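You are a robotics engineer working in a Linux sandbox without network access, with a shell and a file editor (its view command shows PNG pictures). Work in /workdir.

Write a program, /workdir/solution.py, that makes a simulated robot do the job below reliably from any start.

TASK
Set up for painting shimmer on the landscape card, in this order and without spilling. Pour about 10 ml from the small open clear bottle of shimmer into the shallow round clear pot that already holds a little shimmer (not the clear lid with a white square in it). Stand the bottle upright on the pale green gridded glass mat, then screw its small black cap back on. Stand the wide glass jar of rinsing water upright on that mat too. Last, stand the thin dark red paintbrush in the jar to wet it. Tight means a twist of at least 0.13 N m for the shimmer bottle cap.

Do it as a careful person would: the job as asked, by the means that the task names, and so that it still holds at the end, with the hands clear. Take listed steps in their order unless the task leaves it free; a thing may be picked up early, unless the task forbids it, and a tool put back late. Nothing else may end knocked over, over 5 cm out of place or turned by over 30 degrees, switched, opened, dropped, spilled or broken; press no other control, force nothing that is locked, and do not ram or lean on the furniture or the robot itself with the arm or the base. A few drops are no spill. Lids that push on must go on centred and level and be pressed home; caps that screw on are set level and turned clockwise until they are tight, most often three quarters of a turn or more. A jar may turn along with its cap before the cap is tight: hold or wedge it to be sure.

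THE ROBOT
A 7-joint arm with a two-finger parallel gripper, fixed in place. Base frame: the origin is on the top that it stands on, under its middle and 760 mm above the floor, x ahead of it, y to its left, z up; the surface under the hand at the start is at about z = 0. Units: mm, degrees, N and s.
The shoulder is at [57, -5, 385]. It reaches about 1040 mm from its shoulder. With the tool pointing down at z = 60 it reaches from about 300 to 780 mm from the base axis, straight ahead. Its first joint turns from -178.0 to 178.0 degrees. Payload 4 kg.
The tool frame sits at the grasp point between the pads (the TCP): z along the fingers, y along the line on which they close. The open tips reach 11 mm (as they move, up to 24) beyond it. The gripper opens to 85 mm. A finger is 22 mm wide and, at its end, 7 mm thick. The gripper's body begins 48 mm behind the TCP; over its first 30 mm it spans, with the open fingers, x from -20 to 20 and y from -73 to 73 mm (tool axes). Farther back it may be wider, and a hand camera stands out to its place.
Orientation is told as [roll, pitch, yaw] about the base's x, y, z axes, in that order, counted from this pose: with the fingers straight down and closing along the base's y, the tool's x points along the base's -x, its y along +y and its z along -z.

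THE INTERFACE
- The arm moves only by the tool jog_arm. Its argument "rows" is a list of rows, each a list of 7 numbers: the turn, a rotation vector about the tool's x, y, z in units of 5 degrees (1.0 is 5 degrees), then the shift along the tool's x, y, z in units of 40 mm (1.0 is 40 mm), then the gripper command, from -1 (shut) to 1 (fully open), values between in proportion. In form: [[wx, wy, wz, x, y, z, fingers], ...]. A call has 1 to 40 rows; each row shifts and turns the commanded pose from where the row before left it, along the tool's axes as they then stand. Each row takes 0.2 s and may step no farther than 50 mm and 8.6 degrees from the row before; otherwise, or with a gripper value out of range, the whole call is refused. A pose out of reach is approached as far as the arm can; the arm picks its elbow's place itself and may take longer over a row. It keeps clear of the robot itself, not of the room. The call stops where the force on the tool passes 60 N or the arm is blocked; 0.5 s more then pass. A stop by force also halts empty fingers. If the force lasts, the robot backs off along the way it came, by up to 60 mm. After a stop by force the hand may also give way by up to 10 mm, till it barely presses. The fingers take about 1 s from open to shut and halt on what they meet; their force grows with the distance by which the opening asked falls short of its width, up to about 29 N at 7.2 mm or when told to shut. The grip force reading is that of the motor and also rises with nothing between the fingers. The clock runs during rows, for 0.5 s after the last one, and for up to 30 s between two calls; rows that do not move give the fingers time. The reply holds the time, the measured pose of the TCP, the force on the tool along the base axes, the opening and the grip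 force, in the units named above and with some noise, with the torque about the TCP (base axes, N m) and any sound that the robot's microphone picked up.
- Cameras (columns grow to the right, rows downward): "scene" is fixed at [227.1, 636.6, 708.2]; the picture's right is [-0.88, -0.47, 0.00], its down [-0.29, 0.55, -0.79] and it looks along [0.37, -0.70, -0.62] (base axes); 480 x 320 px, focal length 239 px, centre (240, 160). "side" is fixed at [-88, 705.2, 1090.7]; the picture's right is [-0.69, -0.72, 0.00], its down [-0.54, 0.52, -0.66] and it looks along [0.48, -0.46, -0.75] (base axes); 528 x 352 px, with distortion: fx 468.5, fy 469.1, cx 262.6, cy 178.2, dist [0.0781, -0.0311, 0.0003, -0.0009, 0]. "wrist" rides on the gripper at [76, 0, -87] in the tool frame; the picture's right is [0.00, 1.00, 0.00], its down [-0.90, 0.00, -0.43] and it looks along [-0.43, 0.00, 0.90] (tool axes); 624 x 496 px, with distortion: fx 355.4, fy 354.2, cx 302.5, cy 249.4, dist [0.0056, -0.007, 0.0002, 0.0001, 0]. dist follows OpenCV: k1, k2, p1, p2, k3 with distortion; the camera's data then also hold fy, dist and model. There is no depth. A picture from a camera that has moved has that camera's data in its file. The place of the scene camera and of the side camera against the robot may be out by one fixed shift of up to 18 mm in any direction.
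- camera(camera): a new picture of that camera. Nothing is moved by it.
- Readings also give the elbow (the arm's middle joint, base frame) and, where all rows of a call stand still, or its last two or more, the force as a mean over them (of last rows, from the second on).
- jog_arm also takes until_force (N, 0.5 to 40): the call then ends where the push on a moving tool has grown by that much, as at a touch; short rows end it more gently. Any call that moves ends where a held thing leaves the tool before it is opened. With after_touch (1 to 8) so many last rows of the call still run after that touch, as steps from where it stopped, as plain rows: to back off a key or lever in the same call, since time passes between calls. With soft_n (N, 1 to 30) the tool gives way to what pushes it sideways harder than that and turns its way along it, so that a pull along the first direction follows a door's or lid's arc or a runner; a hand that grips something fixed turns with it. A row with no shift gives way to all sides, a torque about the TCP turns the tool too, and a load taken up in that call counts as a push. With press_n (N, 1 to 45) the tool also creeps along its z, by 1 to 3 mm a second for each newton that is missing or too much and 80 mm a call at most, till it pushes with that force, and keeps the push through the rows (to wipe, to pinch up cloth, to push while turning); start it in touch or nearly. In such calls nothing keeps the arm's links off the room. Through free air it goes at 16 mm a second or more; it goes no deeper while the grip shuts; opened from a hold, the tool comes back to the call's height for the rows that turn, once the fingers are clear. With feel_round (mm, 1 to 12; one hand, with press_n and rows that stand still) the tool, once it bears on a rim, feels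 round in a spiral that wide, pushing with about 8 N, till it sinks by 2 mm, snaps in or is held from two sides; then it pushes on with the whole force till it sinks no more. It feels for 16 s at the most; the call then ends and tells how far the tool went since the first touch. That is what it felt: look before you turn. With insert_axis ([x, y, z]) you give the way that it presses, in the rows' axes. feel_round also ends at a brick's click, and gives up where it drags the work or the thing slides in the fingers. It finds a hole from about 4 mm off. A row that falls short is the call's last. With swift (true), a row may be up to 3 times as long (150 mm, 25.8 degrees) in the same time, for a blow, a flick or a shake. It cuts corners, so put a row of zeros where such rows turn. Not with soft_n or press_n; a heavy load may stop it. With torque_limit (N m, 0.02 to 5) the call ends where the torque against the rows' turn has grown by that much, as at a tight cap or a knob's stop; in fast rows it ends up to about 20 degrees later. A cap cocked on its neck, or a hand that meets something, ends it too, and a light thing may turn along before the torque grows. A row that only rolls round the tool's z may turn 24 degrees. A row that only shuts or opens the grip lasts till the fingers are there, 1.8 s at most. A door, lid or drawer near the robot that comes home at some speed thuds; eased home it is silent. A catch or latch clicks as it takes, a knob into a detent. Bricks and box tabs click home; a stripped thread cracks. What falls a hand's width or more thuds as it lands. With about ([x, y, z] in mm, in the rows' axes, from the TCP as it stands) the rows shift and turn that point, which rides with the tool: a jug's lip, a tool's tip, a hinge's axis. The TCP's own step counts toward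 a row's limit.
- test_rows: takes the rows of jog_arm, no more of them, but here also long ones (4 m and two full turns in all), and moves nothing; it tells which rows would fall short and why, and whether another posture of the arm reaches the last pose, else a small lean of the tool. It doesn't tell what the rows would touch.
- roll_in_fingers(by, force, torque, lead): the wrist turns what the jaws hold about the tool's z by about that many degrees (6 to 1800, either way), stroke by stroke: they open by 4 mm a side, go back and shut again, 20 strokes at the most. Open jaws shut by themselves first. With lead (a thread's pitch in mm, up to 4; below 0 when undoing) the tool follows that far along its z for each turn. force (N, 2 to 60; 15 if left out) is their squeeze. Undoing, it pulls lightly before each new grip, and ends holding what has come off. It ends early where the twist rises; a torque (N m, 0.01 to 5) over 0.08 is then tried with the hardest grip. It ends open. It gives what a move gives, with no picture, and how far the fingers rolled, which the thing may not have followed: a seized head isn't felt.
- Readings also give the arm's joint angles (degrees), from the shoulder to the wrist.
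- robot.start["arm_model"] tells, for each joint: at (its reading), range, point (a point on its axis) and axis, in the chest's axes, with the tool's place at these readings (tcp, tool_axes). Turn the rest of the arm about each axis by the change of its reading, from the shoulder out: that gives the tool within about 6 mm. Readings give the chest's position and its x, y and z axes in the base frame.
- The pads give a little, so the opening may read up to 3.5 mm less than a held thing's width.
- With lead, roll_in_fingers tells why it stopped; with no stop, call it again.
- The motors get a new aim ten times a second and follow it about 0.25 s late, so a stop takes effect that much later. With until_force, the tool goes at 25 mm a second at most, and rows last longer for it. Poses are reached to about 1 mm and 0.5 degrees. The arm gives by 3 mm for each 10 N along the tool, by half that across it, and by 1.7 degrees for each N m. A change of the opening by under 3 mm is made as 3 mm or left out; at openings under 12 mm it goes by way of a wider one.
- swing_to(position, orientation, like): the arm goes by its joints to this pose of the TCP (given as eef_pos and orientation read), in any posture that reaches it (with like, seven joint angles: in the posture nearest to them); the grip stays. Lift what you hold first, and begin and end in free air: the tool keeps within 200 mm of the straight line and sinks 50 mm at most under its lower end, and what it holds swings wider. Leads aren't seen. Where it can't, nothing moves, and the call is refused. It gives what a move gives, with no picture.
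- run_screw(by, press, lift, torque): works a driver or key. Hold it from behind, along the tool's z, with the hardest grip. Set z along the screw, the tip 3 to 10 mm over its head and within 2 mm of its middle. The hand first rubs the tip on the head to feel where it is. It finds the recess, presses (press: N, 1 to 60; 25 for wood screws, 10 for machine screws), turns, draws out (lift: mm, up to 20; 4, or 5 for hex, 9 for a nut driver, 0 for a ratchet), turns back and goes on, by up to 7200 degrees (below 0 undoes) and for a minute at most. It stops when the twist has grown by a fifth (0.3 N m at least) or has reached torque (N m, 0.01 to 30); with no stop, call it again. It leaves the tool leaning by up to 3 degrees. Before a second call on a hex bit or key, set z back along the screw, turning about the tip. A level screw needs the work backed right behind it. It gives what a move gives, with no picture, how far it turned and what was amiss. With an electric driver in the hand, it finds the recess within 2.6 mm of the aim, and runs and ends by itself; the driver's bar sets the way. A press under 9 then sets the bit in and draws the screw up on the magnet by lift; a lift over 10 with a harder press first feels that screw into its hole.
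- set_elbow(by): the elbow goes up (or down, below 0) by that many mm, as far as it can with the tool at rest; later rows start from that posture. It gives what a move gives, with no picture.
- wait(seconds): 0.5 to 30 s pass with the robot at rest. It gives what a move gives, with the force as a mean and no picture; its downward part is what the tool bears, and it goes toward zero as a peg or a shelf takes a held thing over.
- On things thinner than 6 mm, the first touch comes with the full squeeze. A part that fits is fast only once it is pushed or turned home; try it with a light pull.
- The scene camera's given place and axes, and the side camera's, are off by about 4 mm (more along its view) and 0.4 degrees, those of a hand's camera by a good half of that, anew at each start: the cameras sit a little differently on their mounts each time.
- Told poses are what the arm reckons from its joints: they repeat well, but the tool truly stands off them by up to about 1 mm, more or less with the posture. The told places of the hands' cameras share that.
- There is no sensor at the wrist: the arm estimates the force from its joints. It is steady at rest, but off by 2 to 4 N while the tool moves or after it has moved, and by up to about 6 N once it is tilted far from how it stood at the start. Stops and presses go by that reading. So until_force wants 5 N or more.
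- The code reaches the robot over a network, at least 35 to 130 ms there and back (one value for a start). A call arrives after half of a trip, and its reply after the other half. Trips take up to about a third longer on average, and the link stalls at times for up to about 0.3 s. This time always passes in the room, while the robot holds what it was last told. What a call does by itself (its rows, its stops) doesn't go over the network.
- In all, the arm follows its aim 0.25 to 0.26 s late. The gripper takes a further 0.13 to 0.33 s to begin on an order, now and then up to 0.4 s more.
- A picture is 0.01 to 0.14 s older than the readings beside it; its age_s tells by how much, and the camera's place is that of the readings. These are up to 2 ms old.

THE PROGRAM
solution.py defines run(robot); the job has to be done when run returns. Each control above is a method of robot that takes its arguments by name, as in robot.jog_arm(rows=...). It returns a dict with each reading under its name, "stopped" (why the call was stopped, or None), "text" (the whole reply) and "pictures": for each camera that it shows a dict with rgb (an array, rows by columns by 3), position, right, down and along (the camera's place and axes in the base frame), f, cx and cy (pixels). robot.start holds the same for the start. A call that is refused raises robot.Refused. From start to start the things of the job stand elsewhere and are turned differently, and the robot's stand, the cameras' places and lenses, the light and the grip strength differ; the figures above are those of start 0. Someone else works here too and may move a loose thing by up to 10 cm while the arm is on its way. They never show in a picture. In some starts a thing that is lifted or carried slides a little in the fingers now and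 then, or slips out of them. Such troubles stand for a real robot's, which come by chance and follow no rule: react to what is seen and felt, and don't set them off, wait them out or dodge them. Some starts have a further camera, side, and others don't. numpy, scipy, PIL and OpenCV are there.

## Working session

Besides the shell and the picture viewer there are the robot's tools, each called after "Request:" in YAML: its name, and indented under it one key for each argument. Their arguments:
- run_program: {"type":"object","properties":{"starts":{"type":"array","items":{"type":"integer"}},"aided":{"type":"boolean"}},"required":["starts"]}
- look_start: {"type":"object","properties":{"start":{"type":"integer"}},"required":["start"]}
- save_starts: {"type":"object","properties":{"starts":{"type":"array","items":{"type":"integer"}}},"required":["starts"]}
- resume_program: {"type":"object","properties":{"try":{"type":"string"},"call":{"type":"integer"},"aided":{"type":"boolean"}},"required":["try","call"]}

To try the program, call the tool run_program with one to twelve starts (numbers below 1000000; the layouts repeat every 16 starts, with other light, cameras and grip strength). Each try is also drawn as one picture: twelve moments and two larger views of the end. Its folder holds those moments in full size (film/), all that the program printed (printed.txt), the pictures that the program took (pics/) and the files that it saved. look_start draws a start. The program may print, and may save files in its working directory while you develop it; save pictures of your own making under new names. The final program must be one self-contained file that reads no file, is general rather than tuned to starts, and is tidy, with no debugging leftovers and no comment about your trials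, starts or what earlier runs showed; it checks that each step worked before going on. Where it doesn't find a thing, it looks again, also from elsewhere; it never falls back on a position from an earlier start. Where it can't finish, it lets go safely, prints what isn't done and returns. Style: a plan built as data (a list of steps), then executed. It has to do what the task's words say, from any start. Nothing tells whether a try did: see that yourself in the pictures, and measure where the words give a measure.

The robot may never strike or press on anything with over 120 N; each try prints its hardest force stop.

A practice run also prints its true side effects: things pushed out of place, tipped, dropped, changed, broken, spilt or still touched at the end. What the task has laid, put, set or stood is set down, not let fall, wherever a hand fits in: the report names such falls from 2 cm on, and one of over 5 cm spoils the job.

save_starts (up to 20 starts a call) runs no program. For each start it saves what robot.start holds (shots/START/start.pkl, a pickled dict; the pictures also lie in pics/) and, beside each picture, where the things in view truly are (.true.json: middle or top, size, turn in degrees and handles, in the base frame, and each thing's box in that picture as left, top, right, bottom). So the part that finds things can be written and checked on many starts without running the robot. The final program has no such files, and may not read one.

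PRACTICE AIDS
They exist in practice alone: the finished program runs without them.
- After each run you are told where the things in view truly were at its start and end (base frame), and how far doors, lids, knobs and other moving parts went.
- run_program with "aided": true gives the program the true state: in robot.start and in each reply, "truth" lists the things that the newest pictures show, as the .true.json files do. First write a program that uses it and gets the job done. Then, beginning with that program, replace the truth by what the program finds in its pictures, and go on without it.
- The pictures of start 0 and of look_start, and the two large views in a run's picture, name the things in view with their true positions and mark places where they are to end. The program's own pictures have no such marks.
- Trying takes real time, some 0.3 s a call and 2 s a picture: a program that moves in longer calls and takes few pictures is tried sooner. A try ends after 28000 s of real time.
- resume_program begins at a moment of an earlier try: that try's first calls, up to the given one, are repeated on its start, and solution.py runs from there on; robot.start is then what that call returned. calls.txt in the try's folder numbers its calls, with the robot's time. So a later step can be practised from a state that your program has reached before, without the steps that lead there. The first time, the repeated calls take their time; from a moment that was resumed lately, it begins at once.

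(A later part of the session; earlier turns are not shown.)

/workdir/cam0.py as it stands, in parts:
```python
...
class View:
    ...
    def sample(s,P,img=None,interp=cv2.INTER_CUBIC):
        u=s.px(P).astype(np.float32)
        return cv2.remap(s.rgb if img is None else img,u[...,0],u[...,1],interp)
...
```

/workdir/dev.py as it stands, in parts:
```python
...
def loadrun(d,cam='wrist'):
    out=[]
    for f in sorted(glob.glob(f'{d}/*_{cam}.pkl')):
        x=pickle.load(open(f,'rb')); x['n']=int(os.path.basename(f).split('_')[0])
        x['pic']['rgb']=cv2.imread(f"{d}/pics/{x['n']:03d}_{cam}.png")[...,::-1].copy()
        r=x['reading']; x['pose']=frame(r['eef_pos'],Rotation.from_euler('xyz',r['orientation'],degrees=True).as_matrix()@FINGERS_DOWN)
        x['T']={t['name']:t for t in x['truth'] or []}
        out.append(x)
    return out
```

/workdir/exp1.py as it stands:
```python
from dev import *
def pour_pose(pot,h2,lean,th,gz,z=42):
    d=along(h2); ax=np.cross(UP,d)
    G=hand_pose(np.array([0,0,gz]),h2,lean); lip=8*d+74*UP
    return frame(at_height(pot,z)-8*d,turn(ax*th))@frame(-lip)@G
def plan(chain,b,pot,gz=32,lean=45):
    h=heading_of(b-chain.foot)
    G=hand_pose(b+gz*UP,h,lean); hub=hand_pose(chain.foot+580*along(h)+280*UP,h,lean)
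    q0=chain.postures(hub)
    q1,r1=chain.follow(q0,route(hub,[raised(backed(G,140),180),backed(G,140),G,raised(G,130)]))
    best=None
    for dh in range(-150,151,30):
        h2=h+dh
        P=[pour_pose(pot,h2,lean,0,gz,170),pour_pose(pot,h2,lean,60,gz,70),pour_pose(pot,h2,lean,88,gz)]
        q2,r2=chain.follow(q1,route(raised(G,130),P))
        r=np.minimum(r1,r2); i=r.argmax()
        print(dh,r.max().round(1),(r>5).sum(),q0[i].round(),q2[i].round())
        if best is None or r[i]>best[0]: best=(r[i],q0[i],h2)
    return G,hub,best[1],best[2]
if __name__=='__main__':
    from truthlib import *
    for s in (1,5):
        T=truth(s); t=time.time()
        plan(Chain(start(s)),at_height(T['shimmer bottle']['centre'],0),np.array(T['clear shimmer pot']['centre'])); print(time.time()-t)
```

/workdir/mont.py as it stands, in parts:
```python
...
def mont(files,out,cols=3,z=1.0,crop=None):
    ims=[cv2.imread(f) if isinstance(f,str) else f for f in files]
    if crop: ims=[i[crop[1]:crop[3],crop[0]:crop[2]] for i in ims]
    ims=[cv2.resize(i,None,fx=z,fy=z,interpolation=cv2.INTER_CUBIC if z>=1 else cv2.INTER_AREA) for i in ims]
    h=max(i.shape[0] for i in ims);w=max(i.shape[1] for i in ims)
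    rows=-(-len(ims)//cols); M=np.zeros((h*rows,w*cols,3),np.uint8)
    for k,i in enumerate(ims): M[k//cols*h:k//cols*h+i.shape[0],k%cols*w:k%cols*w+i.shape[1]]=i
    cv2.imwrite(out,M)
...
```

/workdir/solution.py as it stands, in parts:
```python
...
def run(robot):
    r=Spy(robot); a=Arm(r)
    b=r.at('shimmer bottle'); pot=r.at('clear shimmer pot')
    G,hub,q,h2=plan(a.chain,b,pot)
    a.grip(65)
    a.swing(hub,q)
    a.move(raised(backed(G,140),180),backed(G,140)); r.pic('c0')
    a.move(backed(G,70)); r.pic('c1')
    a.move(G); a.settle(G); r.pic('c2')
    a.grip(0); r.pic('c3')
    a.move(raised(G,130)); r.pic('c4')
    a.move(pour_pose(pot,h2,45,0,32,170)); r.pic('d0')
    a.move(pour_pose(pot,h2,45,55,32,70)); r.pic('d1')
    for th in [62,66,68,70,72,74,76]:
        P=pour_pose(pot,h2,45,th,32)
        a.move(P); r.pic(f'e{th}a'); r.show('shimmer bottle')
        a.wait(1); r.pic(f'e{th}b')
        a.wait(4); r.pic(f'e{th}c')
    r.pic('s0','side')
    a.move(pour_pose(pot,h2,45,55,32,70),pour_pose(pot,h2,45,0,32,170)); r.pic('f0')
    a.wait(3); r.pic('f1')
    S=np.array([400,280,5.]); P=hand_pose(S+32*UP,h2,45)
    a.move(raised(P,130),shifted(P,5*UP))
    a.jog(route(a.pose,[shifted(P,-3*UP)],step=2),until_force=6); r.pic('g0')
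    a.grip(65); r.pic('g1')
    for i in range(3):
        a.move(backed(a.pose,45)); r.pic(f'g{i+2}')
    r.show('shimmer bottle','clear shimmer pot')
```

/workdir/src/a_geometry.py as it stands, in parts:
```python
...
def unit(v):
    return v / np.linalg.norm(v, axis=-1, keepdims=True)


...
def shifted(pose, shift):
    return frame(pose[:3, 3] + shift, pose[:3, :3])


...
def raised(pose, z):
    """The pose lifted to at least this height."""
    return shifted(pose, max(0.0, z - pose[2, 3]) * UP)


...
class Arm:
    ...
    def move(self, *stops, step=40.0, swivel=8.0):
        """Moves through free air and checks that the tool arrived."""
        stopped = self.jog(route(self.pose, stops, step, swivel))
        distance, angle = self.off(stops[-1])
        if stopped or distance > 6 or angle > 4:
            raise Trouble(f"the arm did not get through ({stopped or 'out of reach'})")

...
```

View /workdir/tmp/m.png

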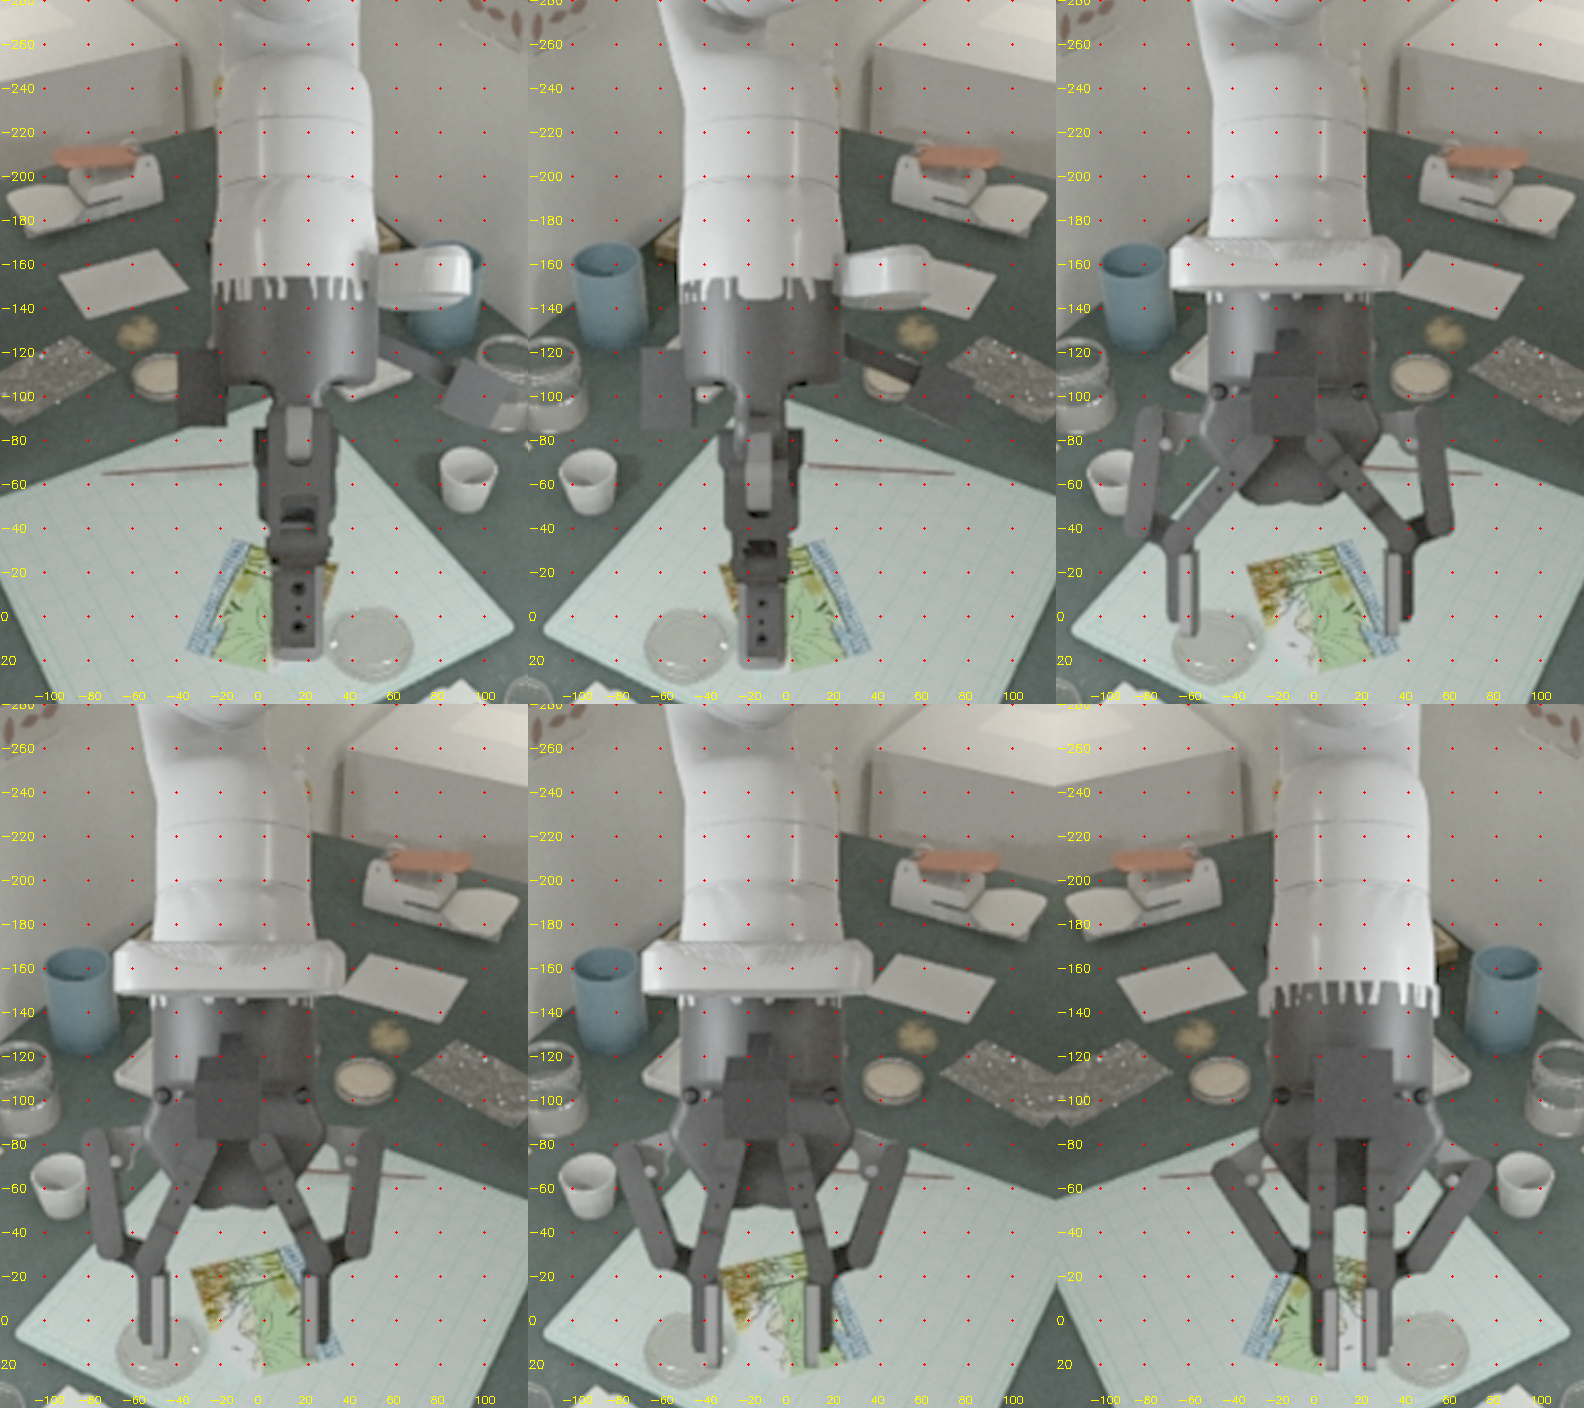

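```bash
cd /workdir; ls runs/005_start1 runs/005_start1/pics runs/005_start1/film | tr '\n' ' '; cat runs/005_start1/calls.txt | tr '\n' ';'
```

```text
runs/005_start1: 004_wrist.pkl 006_wrist.pkl 012_wrist.pkl 014_wrist.pkl 016_wrist.pkl calls.txt film film.png pics printed.txt solution.py  runs/005_start1/film: 00_0s.png 01_0s.png 02_13s.png 03_13s.png 04_13s.png 05_18s.png 06_18s.png 07_23s.png 08_23s.png 09_23s.png 10_23s.png 11_23s.png  runs/005_start1/pics: 000_scene.json 000_scene.png 000_side.json 000_side.png 000_wrist.json 000_wrist.png 005_wrist.json 005_wrist.png 007_wrist.json 007_wrist.png 014_wrist.json 014_wrist.png 016_wrist.json 016_wrist.png 018_wrist.json 018_wrist.png 1 1.2 s jog_arm;2 13.0 s swing_to;3 14.8 s jog_arm;4 14.8 s camera;5 15.8 s jog_arm;6 15.8 s camera;7 16.8 s jog_arm;8 17.5 s jog_arm;9 18.2 s jog_arm;10 19.0 s jog_arm;11 19.8 s jog_arm;12 19.8 s camera;13 21.4 s jog_arm;14 21.4 s camera;15 22.6 s jog_arm;16 22.6 s camera;17 23.3 s jog_arm;
```

```bash
cd /workdir; python3 - <<'E'
s=open('dev.py').read()
s=s.replace("""    for f in sorted(glob.glob(f'{d}/*_{cam}.pkl')):
""","""    pngs=sorted(glob.glob(f'{d}/pics/*_{cam}.png'),key=lambda f:int(os.path.basename(f).split('_')[0]))
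    pk=sorted(glob.glob(f'{d}/*_{cam}.pkl')); pngs=pngs[len(pngs)-len(pk):]
    for f,png in zip(pk,pngs):
""").replace("""cv2.imread(f"{d}/pics/{x['n']:03d}_{cam}.png")""","cv2.imread(png)")
s+='''
def sheet(d,tags,cols=3,z=1.0,crop=None,cam='wrist',out='/workdir/tmp/m.png',gam=1.0):
    from mont import mont
    if os.path.exists(out): os.remove(out)
    L=loadrun(d,cam); ims=[]
    for t in tags:
        for x in L:
            if x['tag']==t or x['n']==t:
                i=x['pic']['rgb'][...,::-1]
                if crop: i=i[crop[1]:crop[3],crop[0]:crop[2]]
                i=cv2.resize((255*(i/255.)**gam).astype(np.uint8),None,fx=z,fy=z,interpolation=cv2.INTER_CUBIC if z>=1 else cv2.INTER_AREA)
                cv2.putText(i,f"{x['n']} {x['tag']}",(4,14),0,.5,(0,255,255)); ims.append(i)
    mont(ims,out,cols)
'''
open('dev.py','w').write(s)
E
python3 -c "
from dev import *
sheet('runs/005_start1',['c2','c3','c4'],3,0.9)"
```

```text
(no output)
```

View /workdir/tmp/m.png

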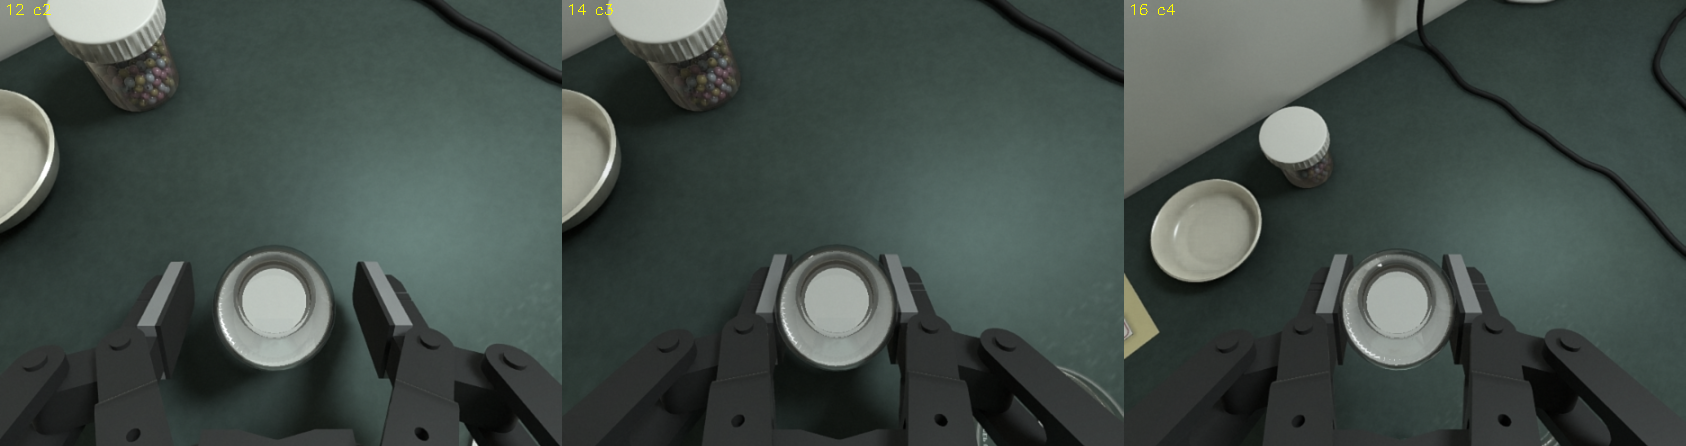

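```bash
cd /workdir; python3 - <<'E'
s=open('solution.py').read()
s=s.replace("a.move(raised(G,130)); r.pic('c4')","a.move(shifted(G,30*UP),step=6); a.move(raised(G,130),step=15); r.pic('c4')")
open('solution.py','w').write(s)
E
```

```text
(no output)
```

Request:
run_program:
  starts: [17]
  aided: true

```text
start 17: the program ran to its end; ended at 96 s after 79 calls; force stops 0; side effects: none; picture: runs/006_start17/film.png
truly, at the start (base frame, mm): shimmer bottle middle [549.0, 626.0, 37.0], turned -102.0 degrees; clear shimmer pot middle [468.0, 452.0, 15.0], turned 110.0 degrees; glass craft mat middle [333.0, 390.0, 3.0], turned 0.0 degrees; rinsing jar middle [285.0, 735.0, 37.0], turned 109.0 degrees; fine red paintbrush middle [211.0, 419.0, 7.0], turned 65.0 degrees; shimmer bottle cap middle [450.0, 130.0, 7.0], turned 0.0 degrees
truly, at the end (base frame, mm): shimmer bottle middle [399.0, 280.0, 42.0], turned -13.0 degrees; clear shimmer pot middle [464.0, 454.0, 15.0], turned 110.0 degrees; glass craft mat middle [333.0, 390.0, 3.0], turned 0.0 degrees; rinsing jar middle [285.0, 735.0, 37.0], turned 109.0 degrees; fine red paintbrush middle [211.0, 419.0, 7.0], turned 65.0 degrees; shimmer bottle cap middle [450.0, 130.0, 7.0], turned 0.0 degrees; cloud stencil pack middle [574.0, 372.0, 4.0], turned 9.0 degrees; red rubber stamp strip middle [594.0, 377.0, 2.0], turned -9.0 degrees; landscape card middle [388.0, 398.0, 7.0], turned -46.0 degrees; navy card middle [770.0, 290.0, 0.0], turned 86.0 degrees; clear pot lid middle [583.0, 535.0, 5.0], turned -134.0 degrees; small glaze swatch middle [586.0, 534.0, 3.0], turned 28.0 degrees; white mixing cup middle [365.0, 625.0, 20.0], turned 0.0 degrees
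42] mean force: [-0.73, 0.9, -0.33]
#57 camera wrist e74c
#58 jog_arm  1 t 75.2 [508.1, 420.8, 38.8] [-0.3, -31.2, -38.0] F [-0.5, 0.6, 0.2] M [-0.26, 0.27, -0.02] gap 36.5 30.1 q [35, 85, -60, 65, 94, 88, 42]
#59 camera wrist e76a
   TRUTH shimmer bottle ([504.0, 423.0, 41.0], 23.0, 75, [7.0, 74.0], {})
#60 wait {'seconds': 1} 0 t 76.8 [507.9, 420.8, 39.6] [-0.3, -31.1, -38.0] F [-0.5, 0.9, 0.3] M [-0.32, 0.21, -0.05] gap 36.5 29.9 q [35, 85, -60, 65, 94, 88, 42] mean force: [-0.51, 0.81, 0.2]
#61 camera wrist e76b
#62 wait {'seconds': 4} 0 t 81.4 [507.9, 420.9, 39.6] [-0.3, -31.1, -38.0] F [-0.5, 0.9, 0.1] M [-0.34, 0.2, -0.06] gap 36.5 29.6 q [35, 85, -60, 65, 94, 88, 42] mean force: [-0.51, 0.82, 0.21]
#63 camera wrist e76c
#64 camera side s0
#65 jog_arm  10 t 84.1 [481.3, 442.0, 127.8] [0.1, 45.2, -38.0] F [0.7, -0.1, -1.7] M [0.35, 0.26, -0.19] gap 36.5 29.9 q [8, 97, -96, 48, 54, 87, 88]
#66 camera wrist f0
#67 wait {'seconds': 3} 0 t 87.7 [481.2, 442.2, 127.4] [0.1, 45.0, -37.9] F [0.6, 0.4, -1.6] M [0.28, 0.25, -0.17] gap 36.5 30.4 q [8, 97, -96, 48, 54, 87, 88] mean force: [0.38, 0.22, -1.61]
#68 camera wrist f1
#69 jog_arm  8 t 89.9 [399.4, 279.4, 41.9] [0.1, 45.1, -37.9] F [-1.0, 0.9, -1.4] M [0.23, 0.02, -0.03] gap 36.5 30.0 q [-19, 108, -90, 84, 63, 79, 82]
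#70 jog_arm {'until_force': 6} 4 t 91.6 [400.0, 280.6, 37.1] [0.2, 45.0, -37.9] F [-1.5, 0.9, -1.6] M [0.39, 0.22, -0.12] gap 36.5 30.2 q [-18, 108, -90, 83, 63, 79, 82] stopped in row 4: the force on the tool changed by as much as was asked; the commanded pose now lies on the row's line, as far along as the tool got
#71 camera wrist g0
#72 jog_arm  1 t 93.0 [399.6, 280.1, 37.1] [0.2, 45.0, -37.9] F [-1.2, 0.8, -2.3] M [0.39, 0.22, -0.06] gap 65.1 0.0 q [-19, 108, -90, 83, 63, 79, 82] mean force: [-1.33, 0.88, -2.03]
#73 camera wrist g1
#74 jog_arm  2 t 94.1 [424.5, 260.9, 68.8] [0.3, 45.0, -37.8] F [-0.6, 0.3, -1.7] M [0.2, 0.31, -0.28] gap 65.1 0.1 q [-20, 104, -91, 80, 60, 83, 85]
#75 camera wrist g2
#76 jog_arm  2 t 95.1 [449.8, 240.7, 100.7] [0.2, 45.0, -37.9] F [1.0, -0.5, -0.9] M [0.34, 0.22, -0.11] gap 65.1 0.1 q [-20, 101, -94, 76, 57, 88, 87]
#77 camera wrist g3
#78 jog_arm  2 t 96.1 [474.1, 221.3, 133.2] [0.2, 45.0, -37.9] F [-0.3, -0.8, -1.2] M [0.35, 0.17, -0.34] gap 65.1 0.0 q [-20, 98, -95, 72, 54, 92, 89]
#79 camera wrist g4
   TRUTH shimmer bottle ([399.0, 280.0, 42.0], -13.0, 0, [5.0, 79.0], {})
   TRUTH clear shimmer pot ([464.0, 454.0, 15.0], 110.0, 0, [5.0, 24.0], {})
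```

```bash
cd /workdir; python3 -c "
from dev import *
sheet('runs/006_start17',['c4','d0','d1','e62a','e68c','e70a','e72a','e72c','e76a','e76c','f1','g3'],4,0.78)
for x in loadrun('runs/006_start17'):
    t=x['T'].get('clear shimmer pot'); b=x['T'].get('shimmer bottle')
    if x['tag'][-1]!='b': print(x['tag'],t and t['centre'],b and (b['centre'],b['tilt']),end='; ')
"
```

```text
c0 [468.0, 452.0, 15.0] ([549.0, 626.0, 37.0], 0); c1 [468.0, 452.0, 15.0] ([549.0, 626.0, 37.0], 0); c2 [468.0, 452.0, 15.0] ([549.0, 626.0, 37.0], 0); c3 [468.0, 452.0, 15.0] ([549.0, 626.0, 37.0], 0); c4 [468.0, 452.0, 15.0] ([549.0, 626.0, 136.0], 0); d0 [468.0, 452.0, 15.0] ([481.0, 442.0, 134.0], 0); d1 [468.0, 452.0, 15.0] ([503.0, 425.0, 56.0], 55); e62a [468.0, 452.0, 15.0] ([505.0, 424.0, 35.0], 61); e62c [467.0, 453.0, 15.0] ([505.0, 424.0, 35.0], 61); e66a [466.0, 453.0, 15.0] ([504.0, 425.0, 35.0], 65); e66c [465.0, 454.0, 15.0] ([503.0, 425.0, 35.0], 65); e68a [464.0, 454.0, 15.0] ([504.0, 423.0, 32.0], 67); e68c [464.0, 454.0, 15.0] ([504.0, 423.0, 33.0], 67); e70a [464.0, 454.0, 15.0] ([504.0, 423.0, 37.0], 69); e70c [464.0, 454.0, 15.0] ([504.0, 424.0, 38.0], 69); e72a [464.0, 454.0, 15.0] ([505.0, 424.0, 39.0], 70); e72c [464.0, 454.0, 15.0] ([505.0, 423.0, 39.0], 70); e74a [464.0, 454.0, 15.0] ([504.0, 423.0, 41.0], 73); e74c [464.0, 454.0, 15.0] ([504.0, 423.0, 40.0], 73); e76a [464.0, 454.0, 15.0] ([504.0, 423.0, 41.0], 75); e76c [464.0, 454.0, 15.0] ([505.0, 423.0, 41.0], 75); f0 [464.0, 454.0, 15.0] ([481.0, 442.0, 133.0], 1); f1 [464.0, 454.0, 15.0] ([481.0, 442.0, 133.0], 1); g0 [464.0, 454.0, 15.0] ([400.0, 280.0, 42.0], 1); g1 [464.0, 454.0, 15.0] ([399.0, 280.0, 42.0], 0); g2 [464.0, 454.0, 15.0] ([399.0, 280.0, 42.0], 0); g3 [464.0, 454.0, 15.0] ([399.0, 280.0,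 42.0], 0); g4 [464.0, 454.0, 15.0] ([399.0, 280.0, 42.0], 0); 
```

View /workdir/tmp/m.png

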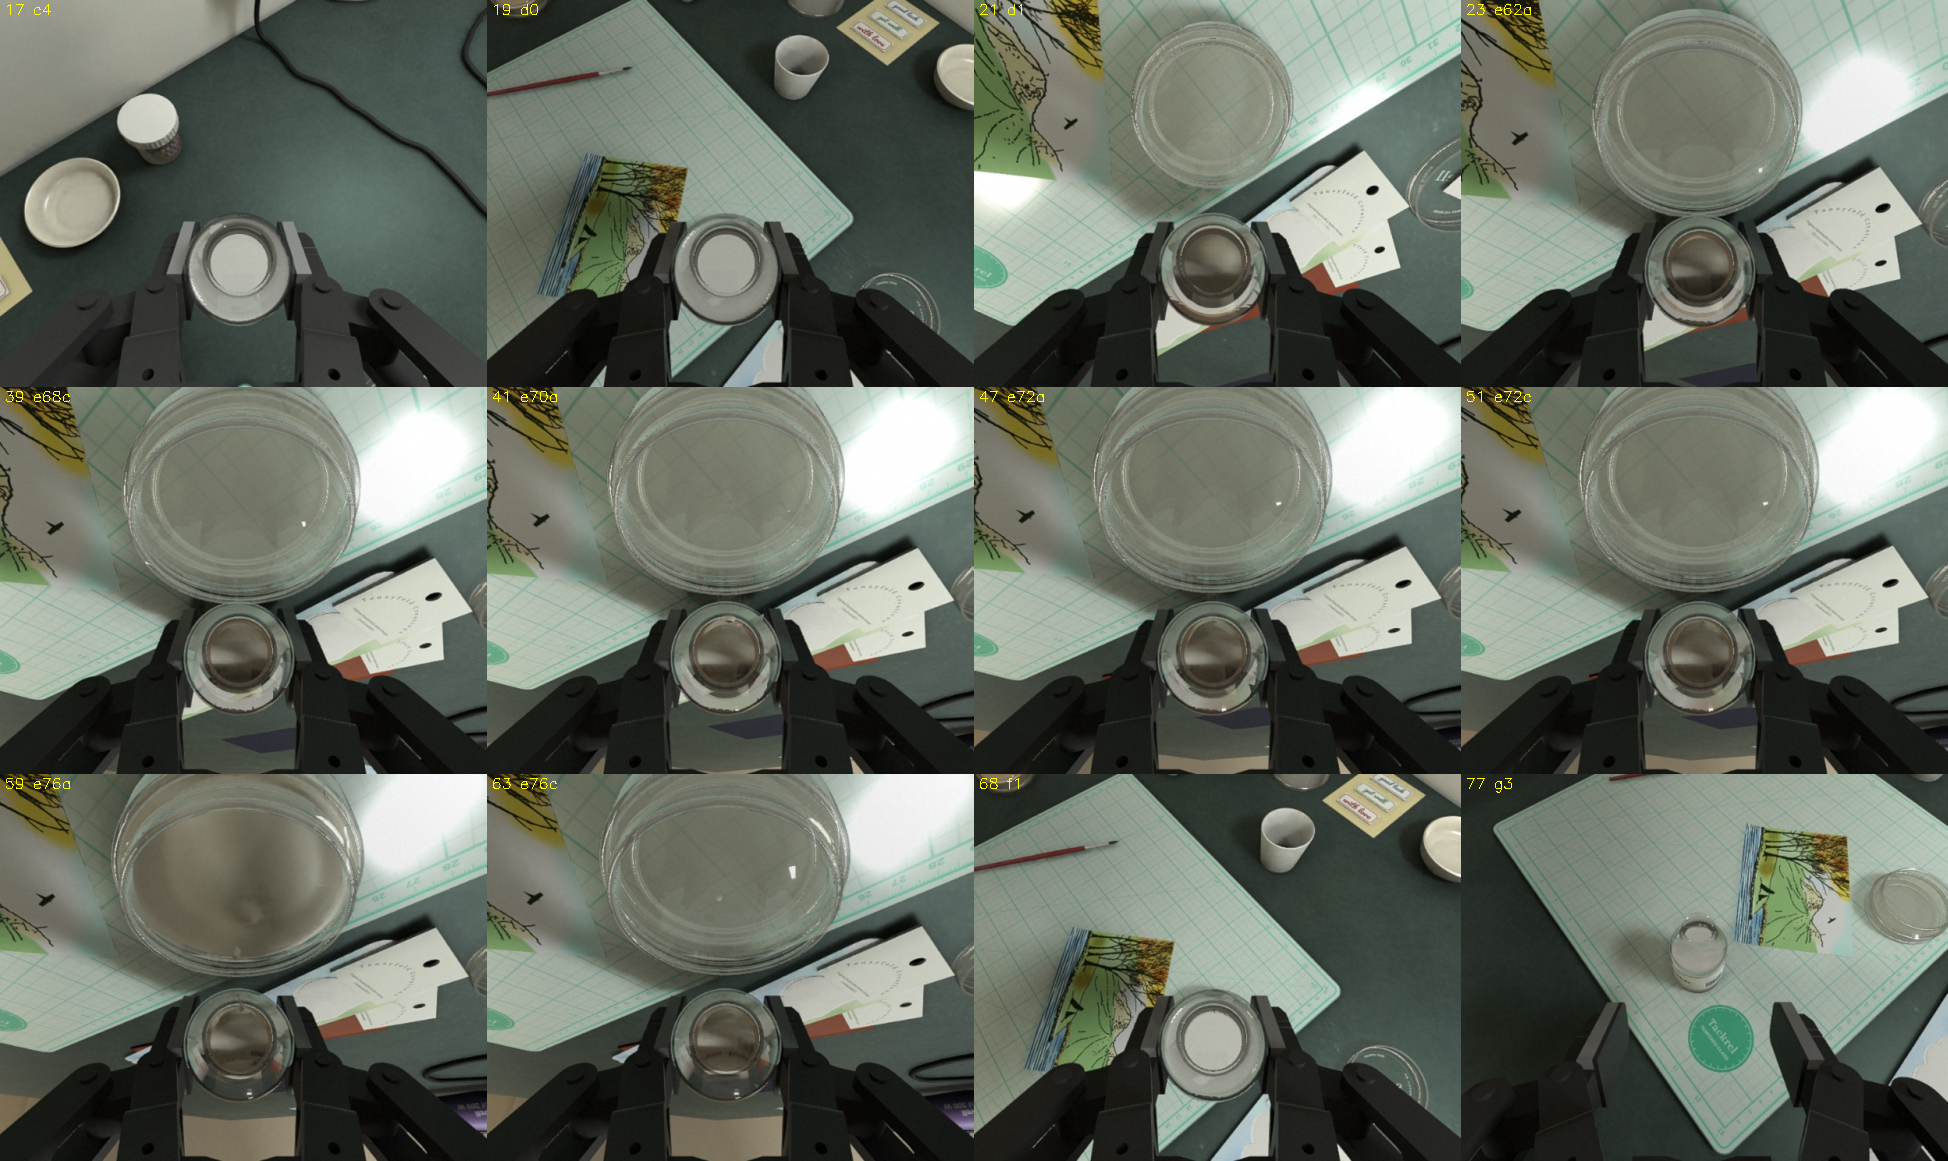

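```bash
cd /workdir; python3 -c "
from dev import *
sheet('runs/006_start17',['c4','e72c','e74a','e74c','e76a','e76b','e76c','f1'],4,2.3,(205,140,405,430),gam=0.7)
"
```

```text
(no output)
```

View /workdir/tmp/m.png

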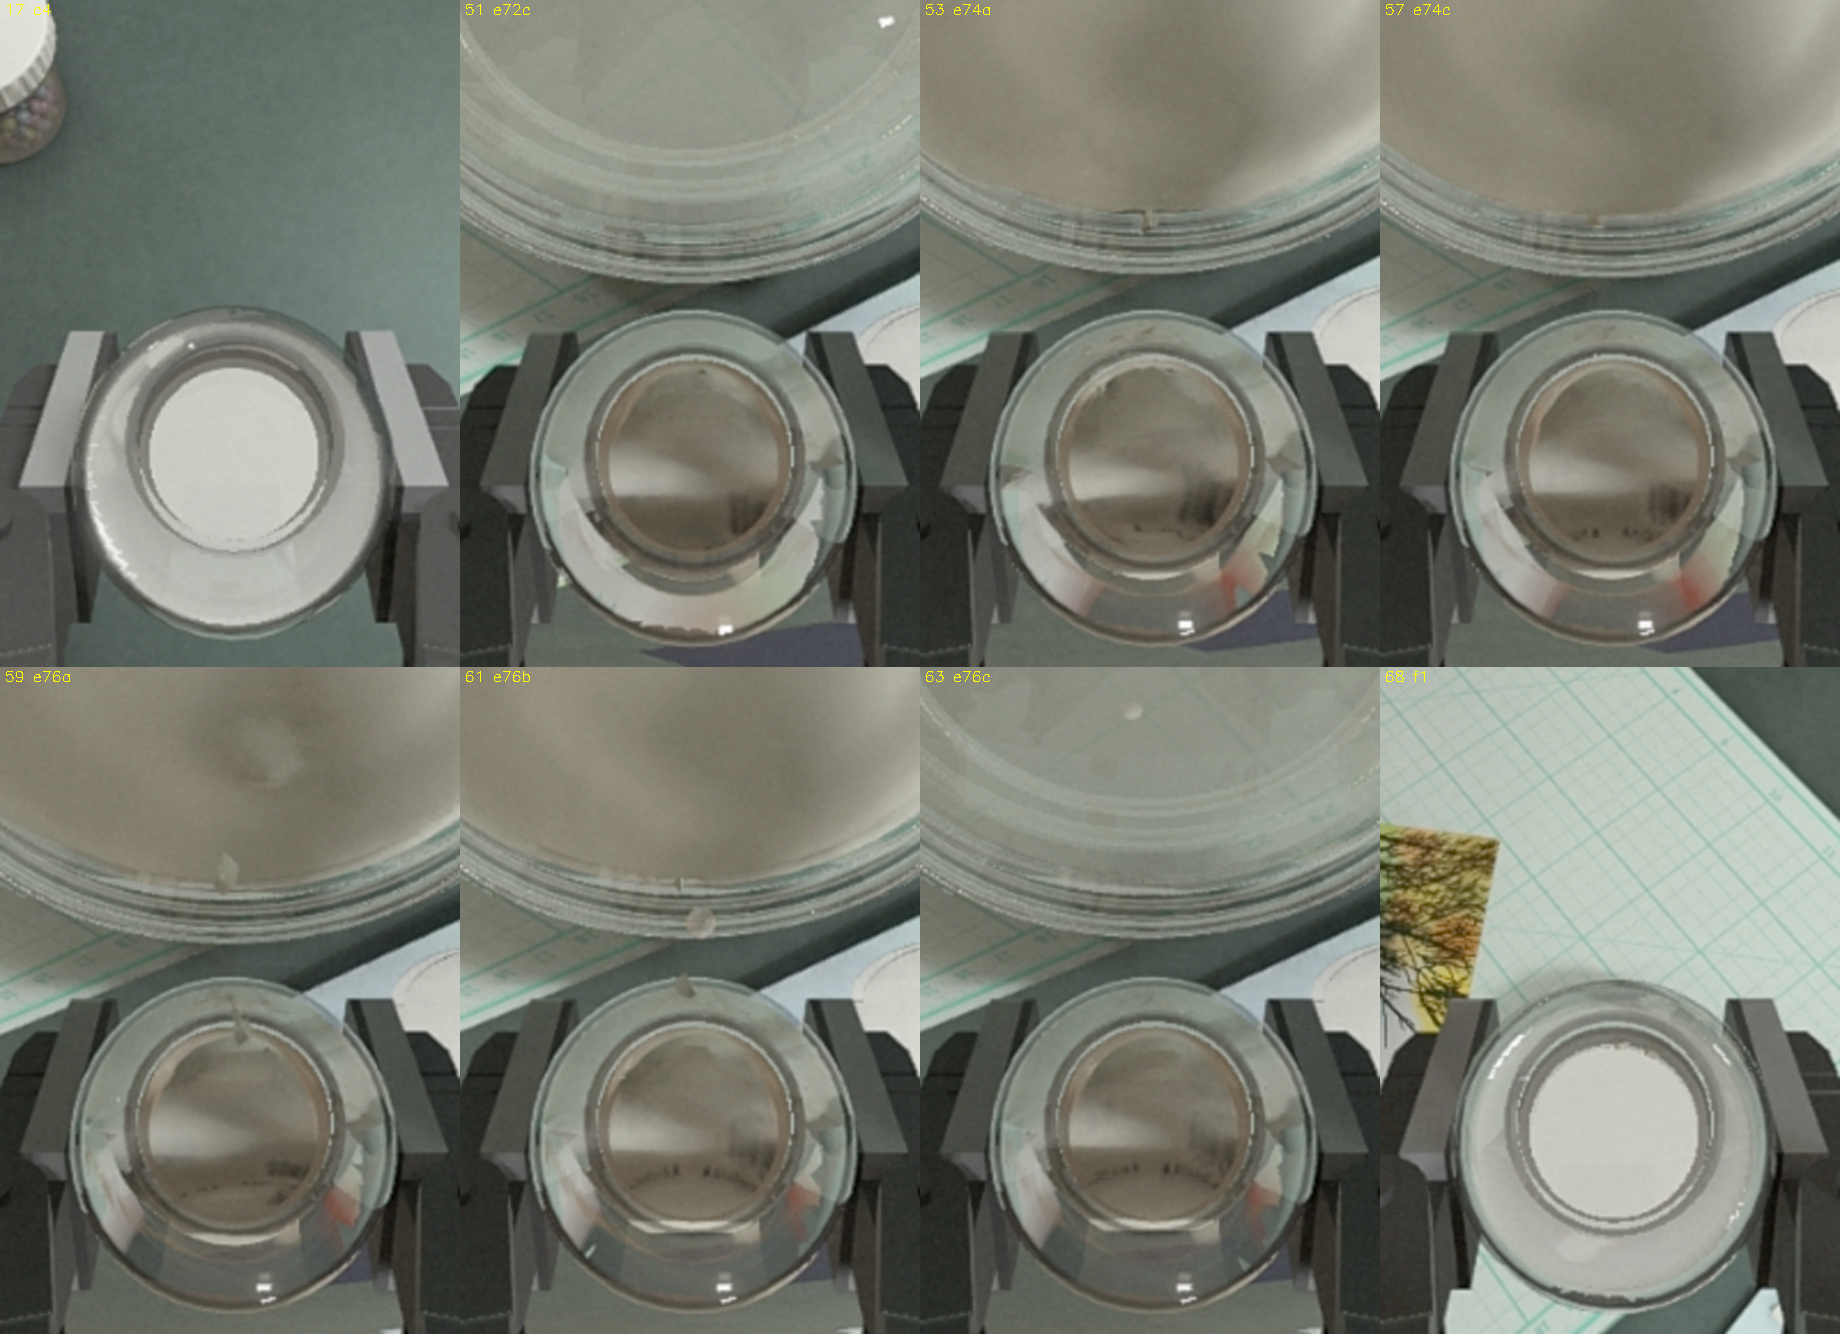

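```bash
cd /workdir; cat >> dev.py <<'E'
def crops(d,tags,name,half=45,out='/workdir/tmp/m.png',cols=4,px=440,gam=0.8,dz=0,show=True):
    "crops round a true thing, scaled alike"
    from cam0 import View as V
    from mont import mont
    ims=[]
    for x in loadrun(d) if isinstance(d,str) else d:
        if (tags is None or x['tag'] in tags or x['n'] in tags) and name in x['T']:
            v=V(x['pic']); c=np.array(x['T'][name]['centre'])+dz*UP; w=unit(c-v.o); rt=unit(np.cross(w,UP)) if abs(w[2])<.97 else v.A[0]; dn=np.cross(w,rt)
            a,b=np.meshgrid(np.linspace(-half,half,px),np.linspace(-half,half,px))
            i=(255*(v.sample(c+a[...,None]*rt+b[...,None]*dn)/255.)**gam).astype(np.uint8)[...,::-1].copy()
            cv2.putText(i,f"{x['n']} {x['tag']}",(4,14),0,.5,(0,255,255)); ims.append(i)
    if show: mont(ims,out,cols)
    return ims
E
python3 -c "
from dev import *
crops('runs/006_start17',['c0','c1','g1','g2','g3','g4'],'shimmer bottle',cols=3,px=500,half=38)
"
```

```text
(no output)
```

View /workdir/tmp/m.png

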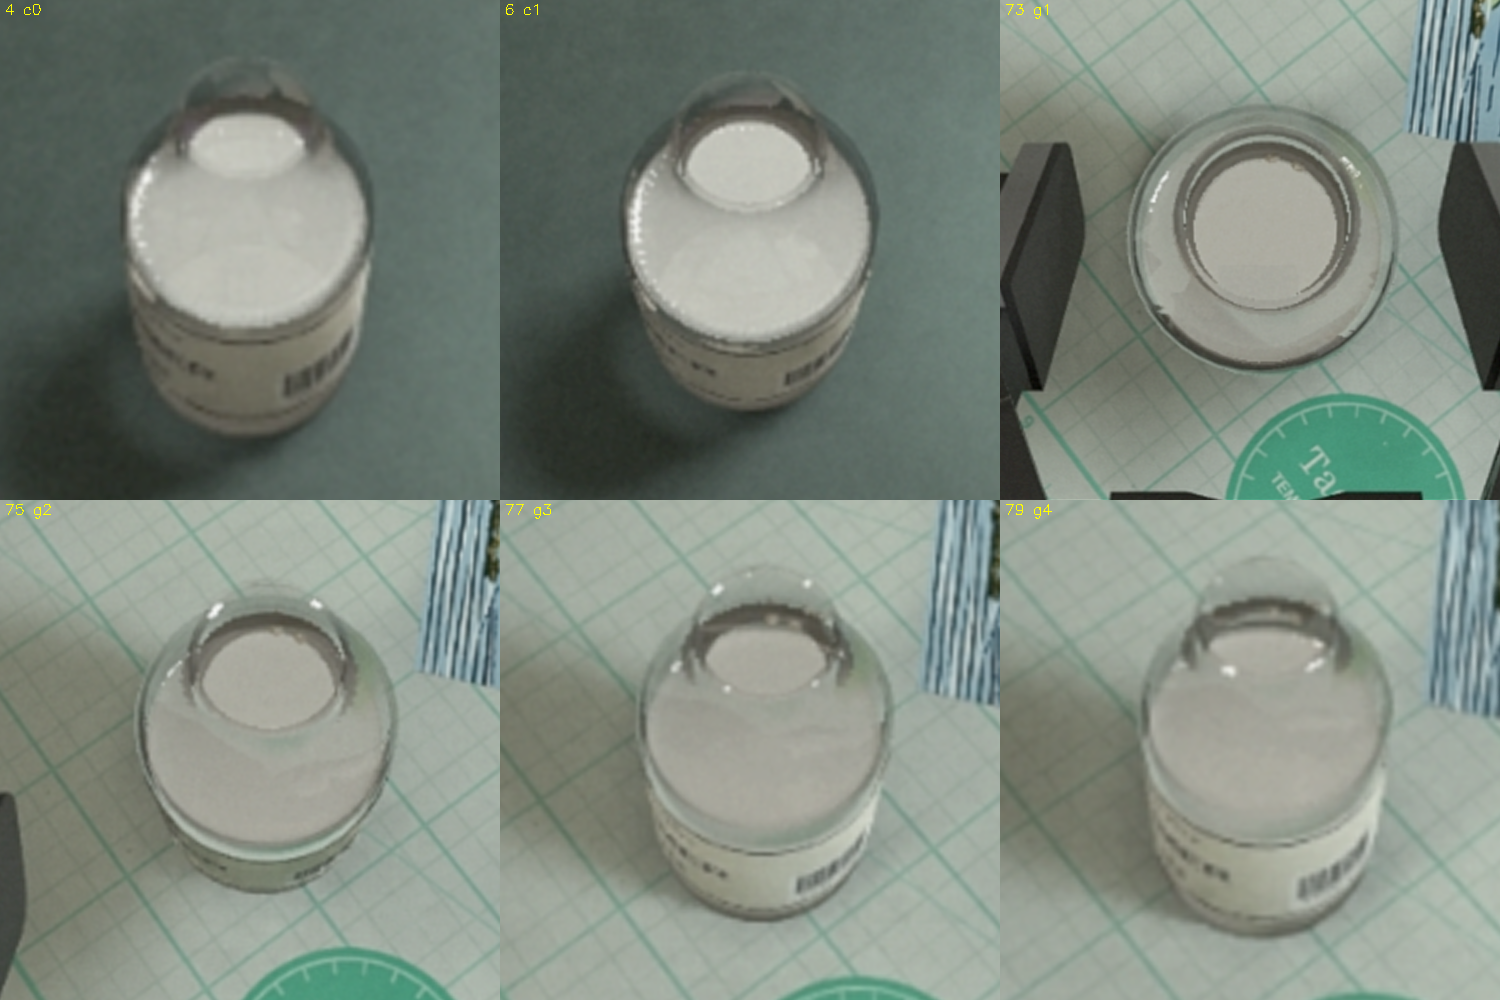

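Request:
save_starts:
  starts: [32,33,34,35,36,37,38,39,40,41,42,43,44,45,46,47,48,49,50,51]

```text
shots/32: start.pkl, pics/000_scene.true.json, pics/000_wrist.true.json, pics/000_side.true.json
shots/33: start.pkl, pics/000_scene.true.json, pics/000_wrist.true.json, pics/000_side.true.json
shots/34: start.pkl, pics/000_scene.true.json, pics/000_wrist.true.json, pics/000_side.true.json
shots/35: start.pkl, pics/000_scene.true.json, pics/000_wrist.true.json, pics/000_side.true.json
shots/36: start.pkl, pics/000_scene.true.json, pics/000_wrist.true.json, pics/000_side.true.json
shots/37: start.pkl, pics/000_scene.true.json, pics/000_wrist.true.json, pics/000_side.true.json
shots/38: start.pkl, pics/000_scene.true.json, pics/000_wrist.true.json, pics/000_side.true.json
shots/39: start.pkl, pics/000_scene.true.json, pics/000_wrist.true.json, pics/000_side.true.json
shots/40: start.pkl, pics/000_scene.true.json, pics/000_wrist.true.json, pics/000_side.true.json
shots/41: start.pkl, pics/000_scene.true.json, pics/000_wrist.true.json, pics/000_side.true.json
shots/42: start.pkl, pics/000_scene.true.json, pics/000_wrist.true.json, pics/000_side.true.json
shots/43: start.pkl, pics/000_scene.true.json, pics/000_wrist.true.json, pics/000_side.true.json
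shots/44: start.pkl, pics/000_scene.true.json, pics/000_wrist.true.json, pics/000_side.true.json
shots/45: start.pkl, pics/000_scene.true.json, pics/000_wrist.true.json, pics/000_side.true.json
shots/46: start.pkl, pics/000_scene.true.json, pics/000_wrist.true.json, pics/000_side.true.json
shots/47: start.pkl, pics/000_scene.true.json, pics/000_wrist.true.json, pics/000_side.true.json
shots/48: start.pkl, pics/000_scene.true.json, pics/000_wrist.true.json, pics/000_side.true.json
shots/49: start.pkl, pics/000_scene.true.json, pics/000_wrist.true.json, pics/000_side.true.json
shots/50: start.pkl, pics/000_scene.true.json, pics/000_wrist.true.json, pics/000_side.true.json
shots/51: start.pkl, pics/000_scene.true.json, pics/000_wrist.true.json, pics/000_side.true.json
```

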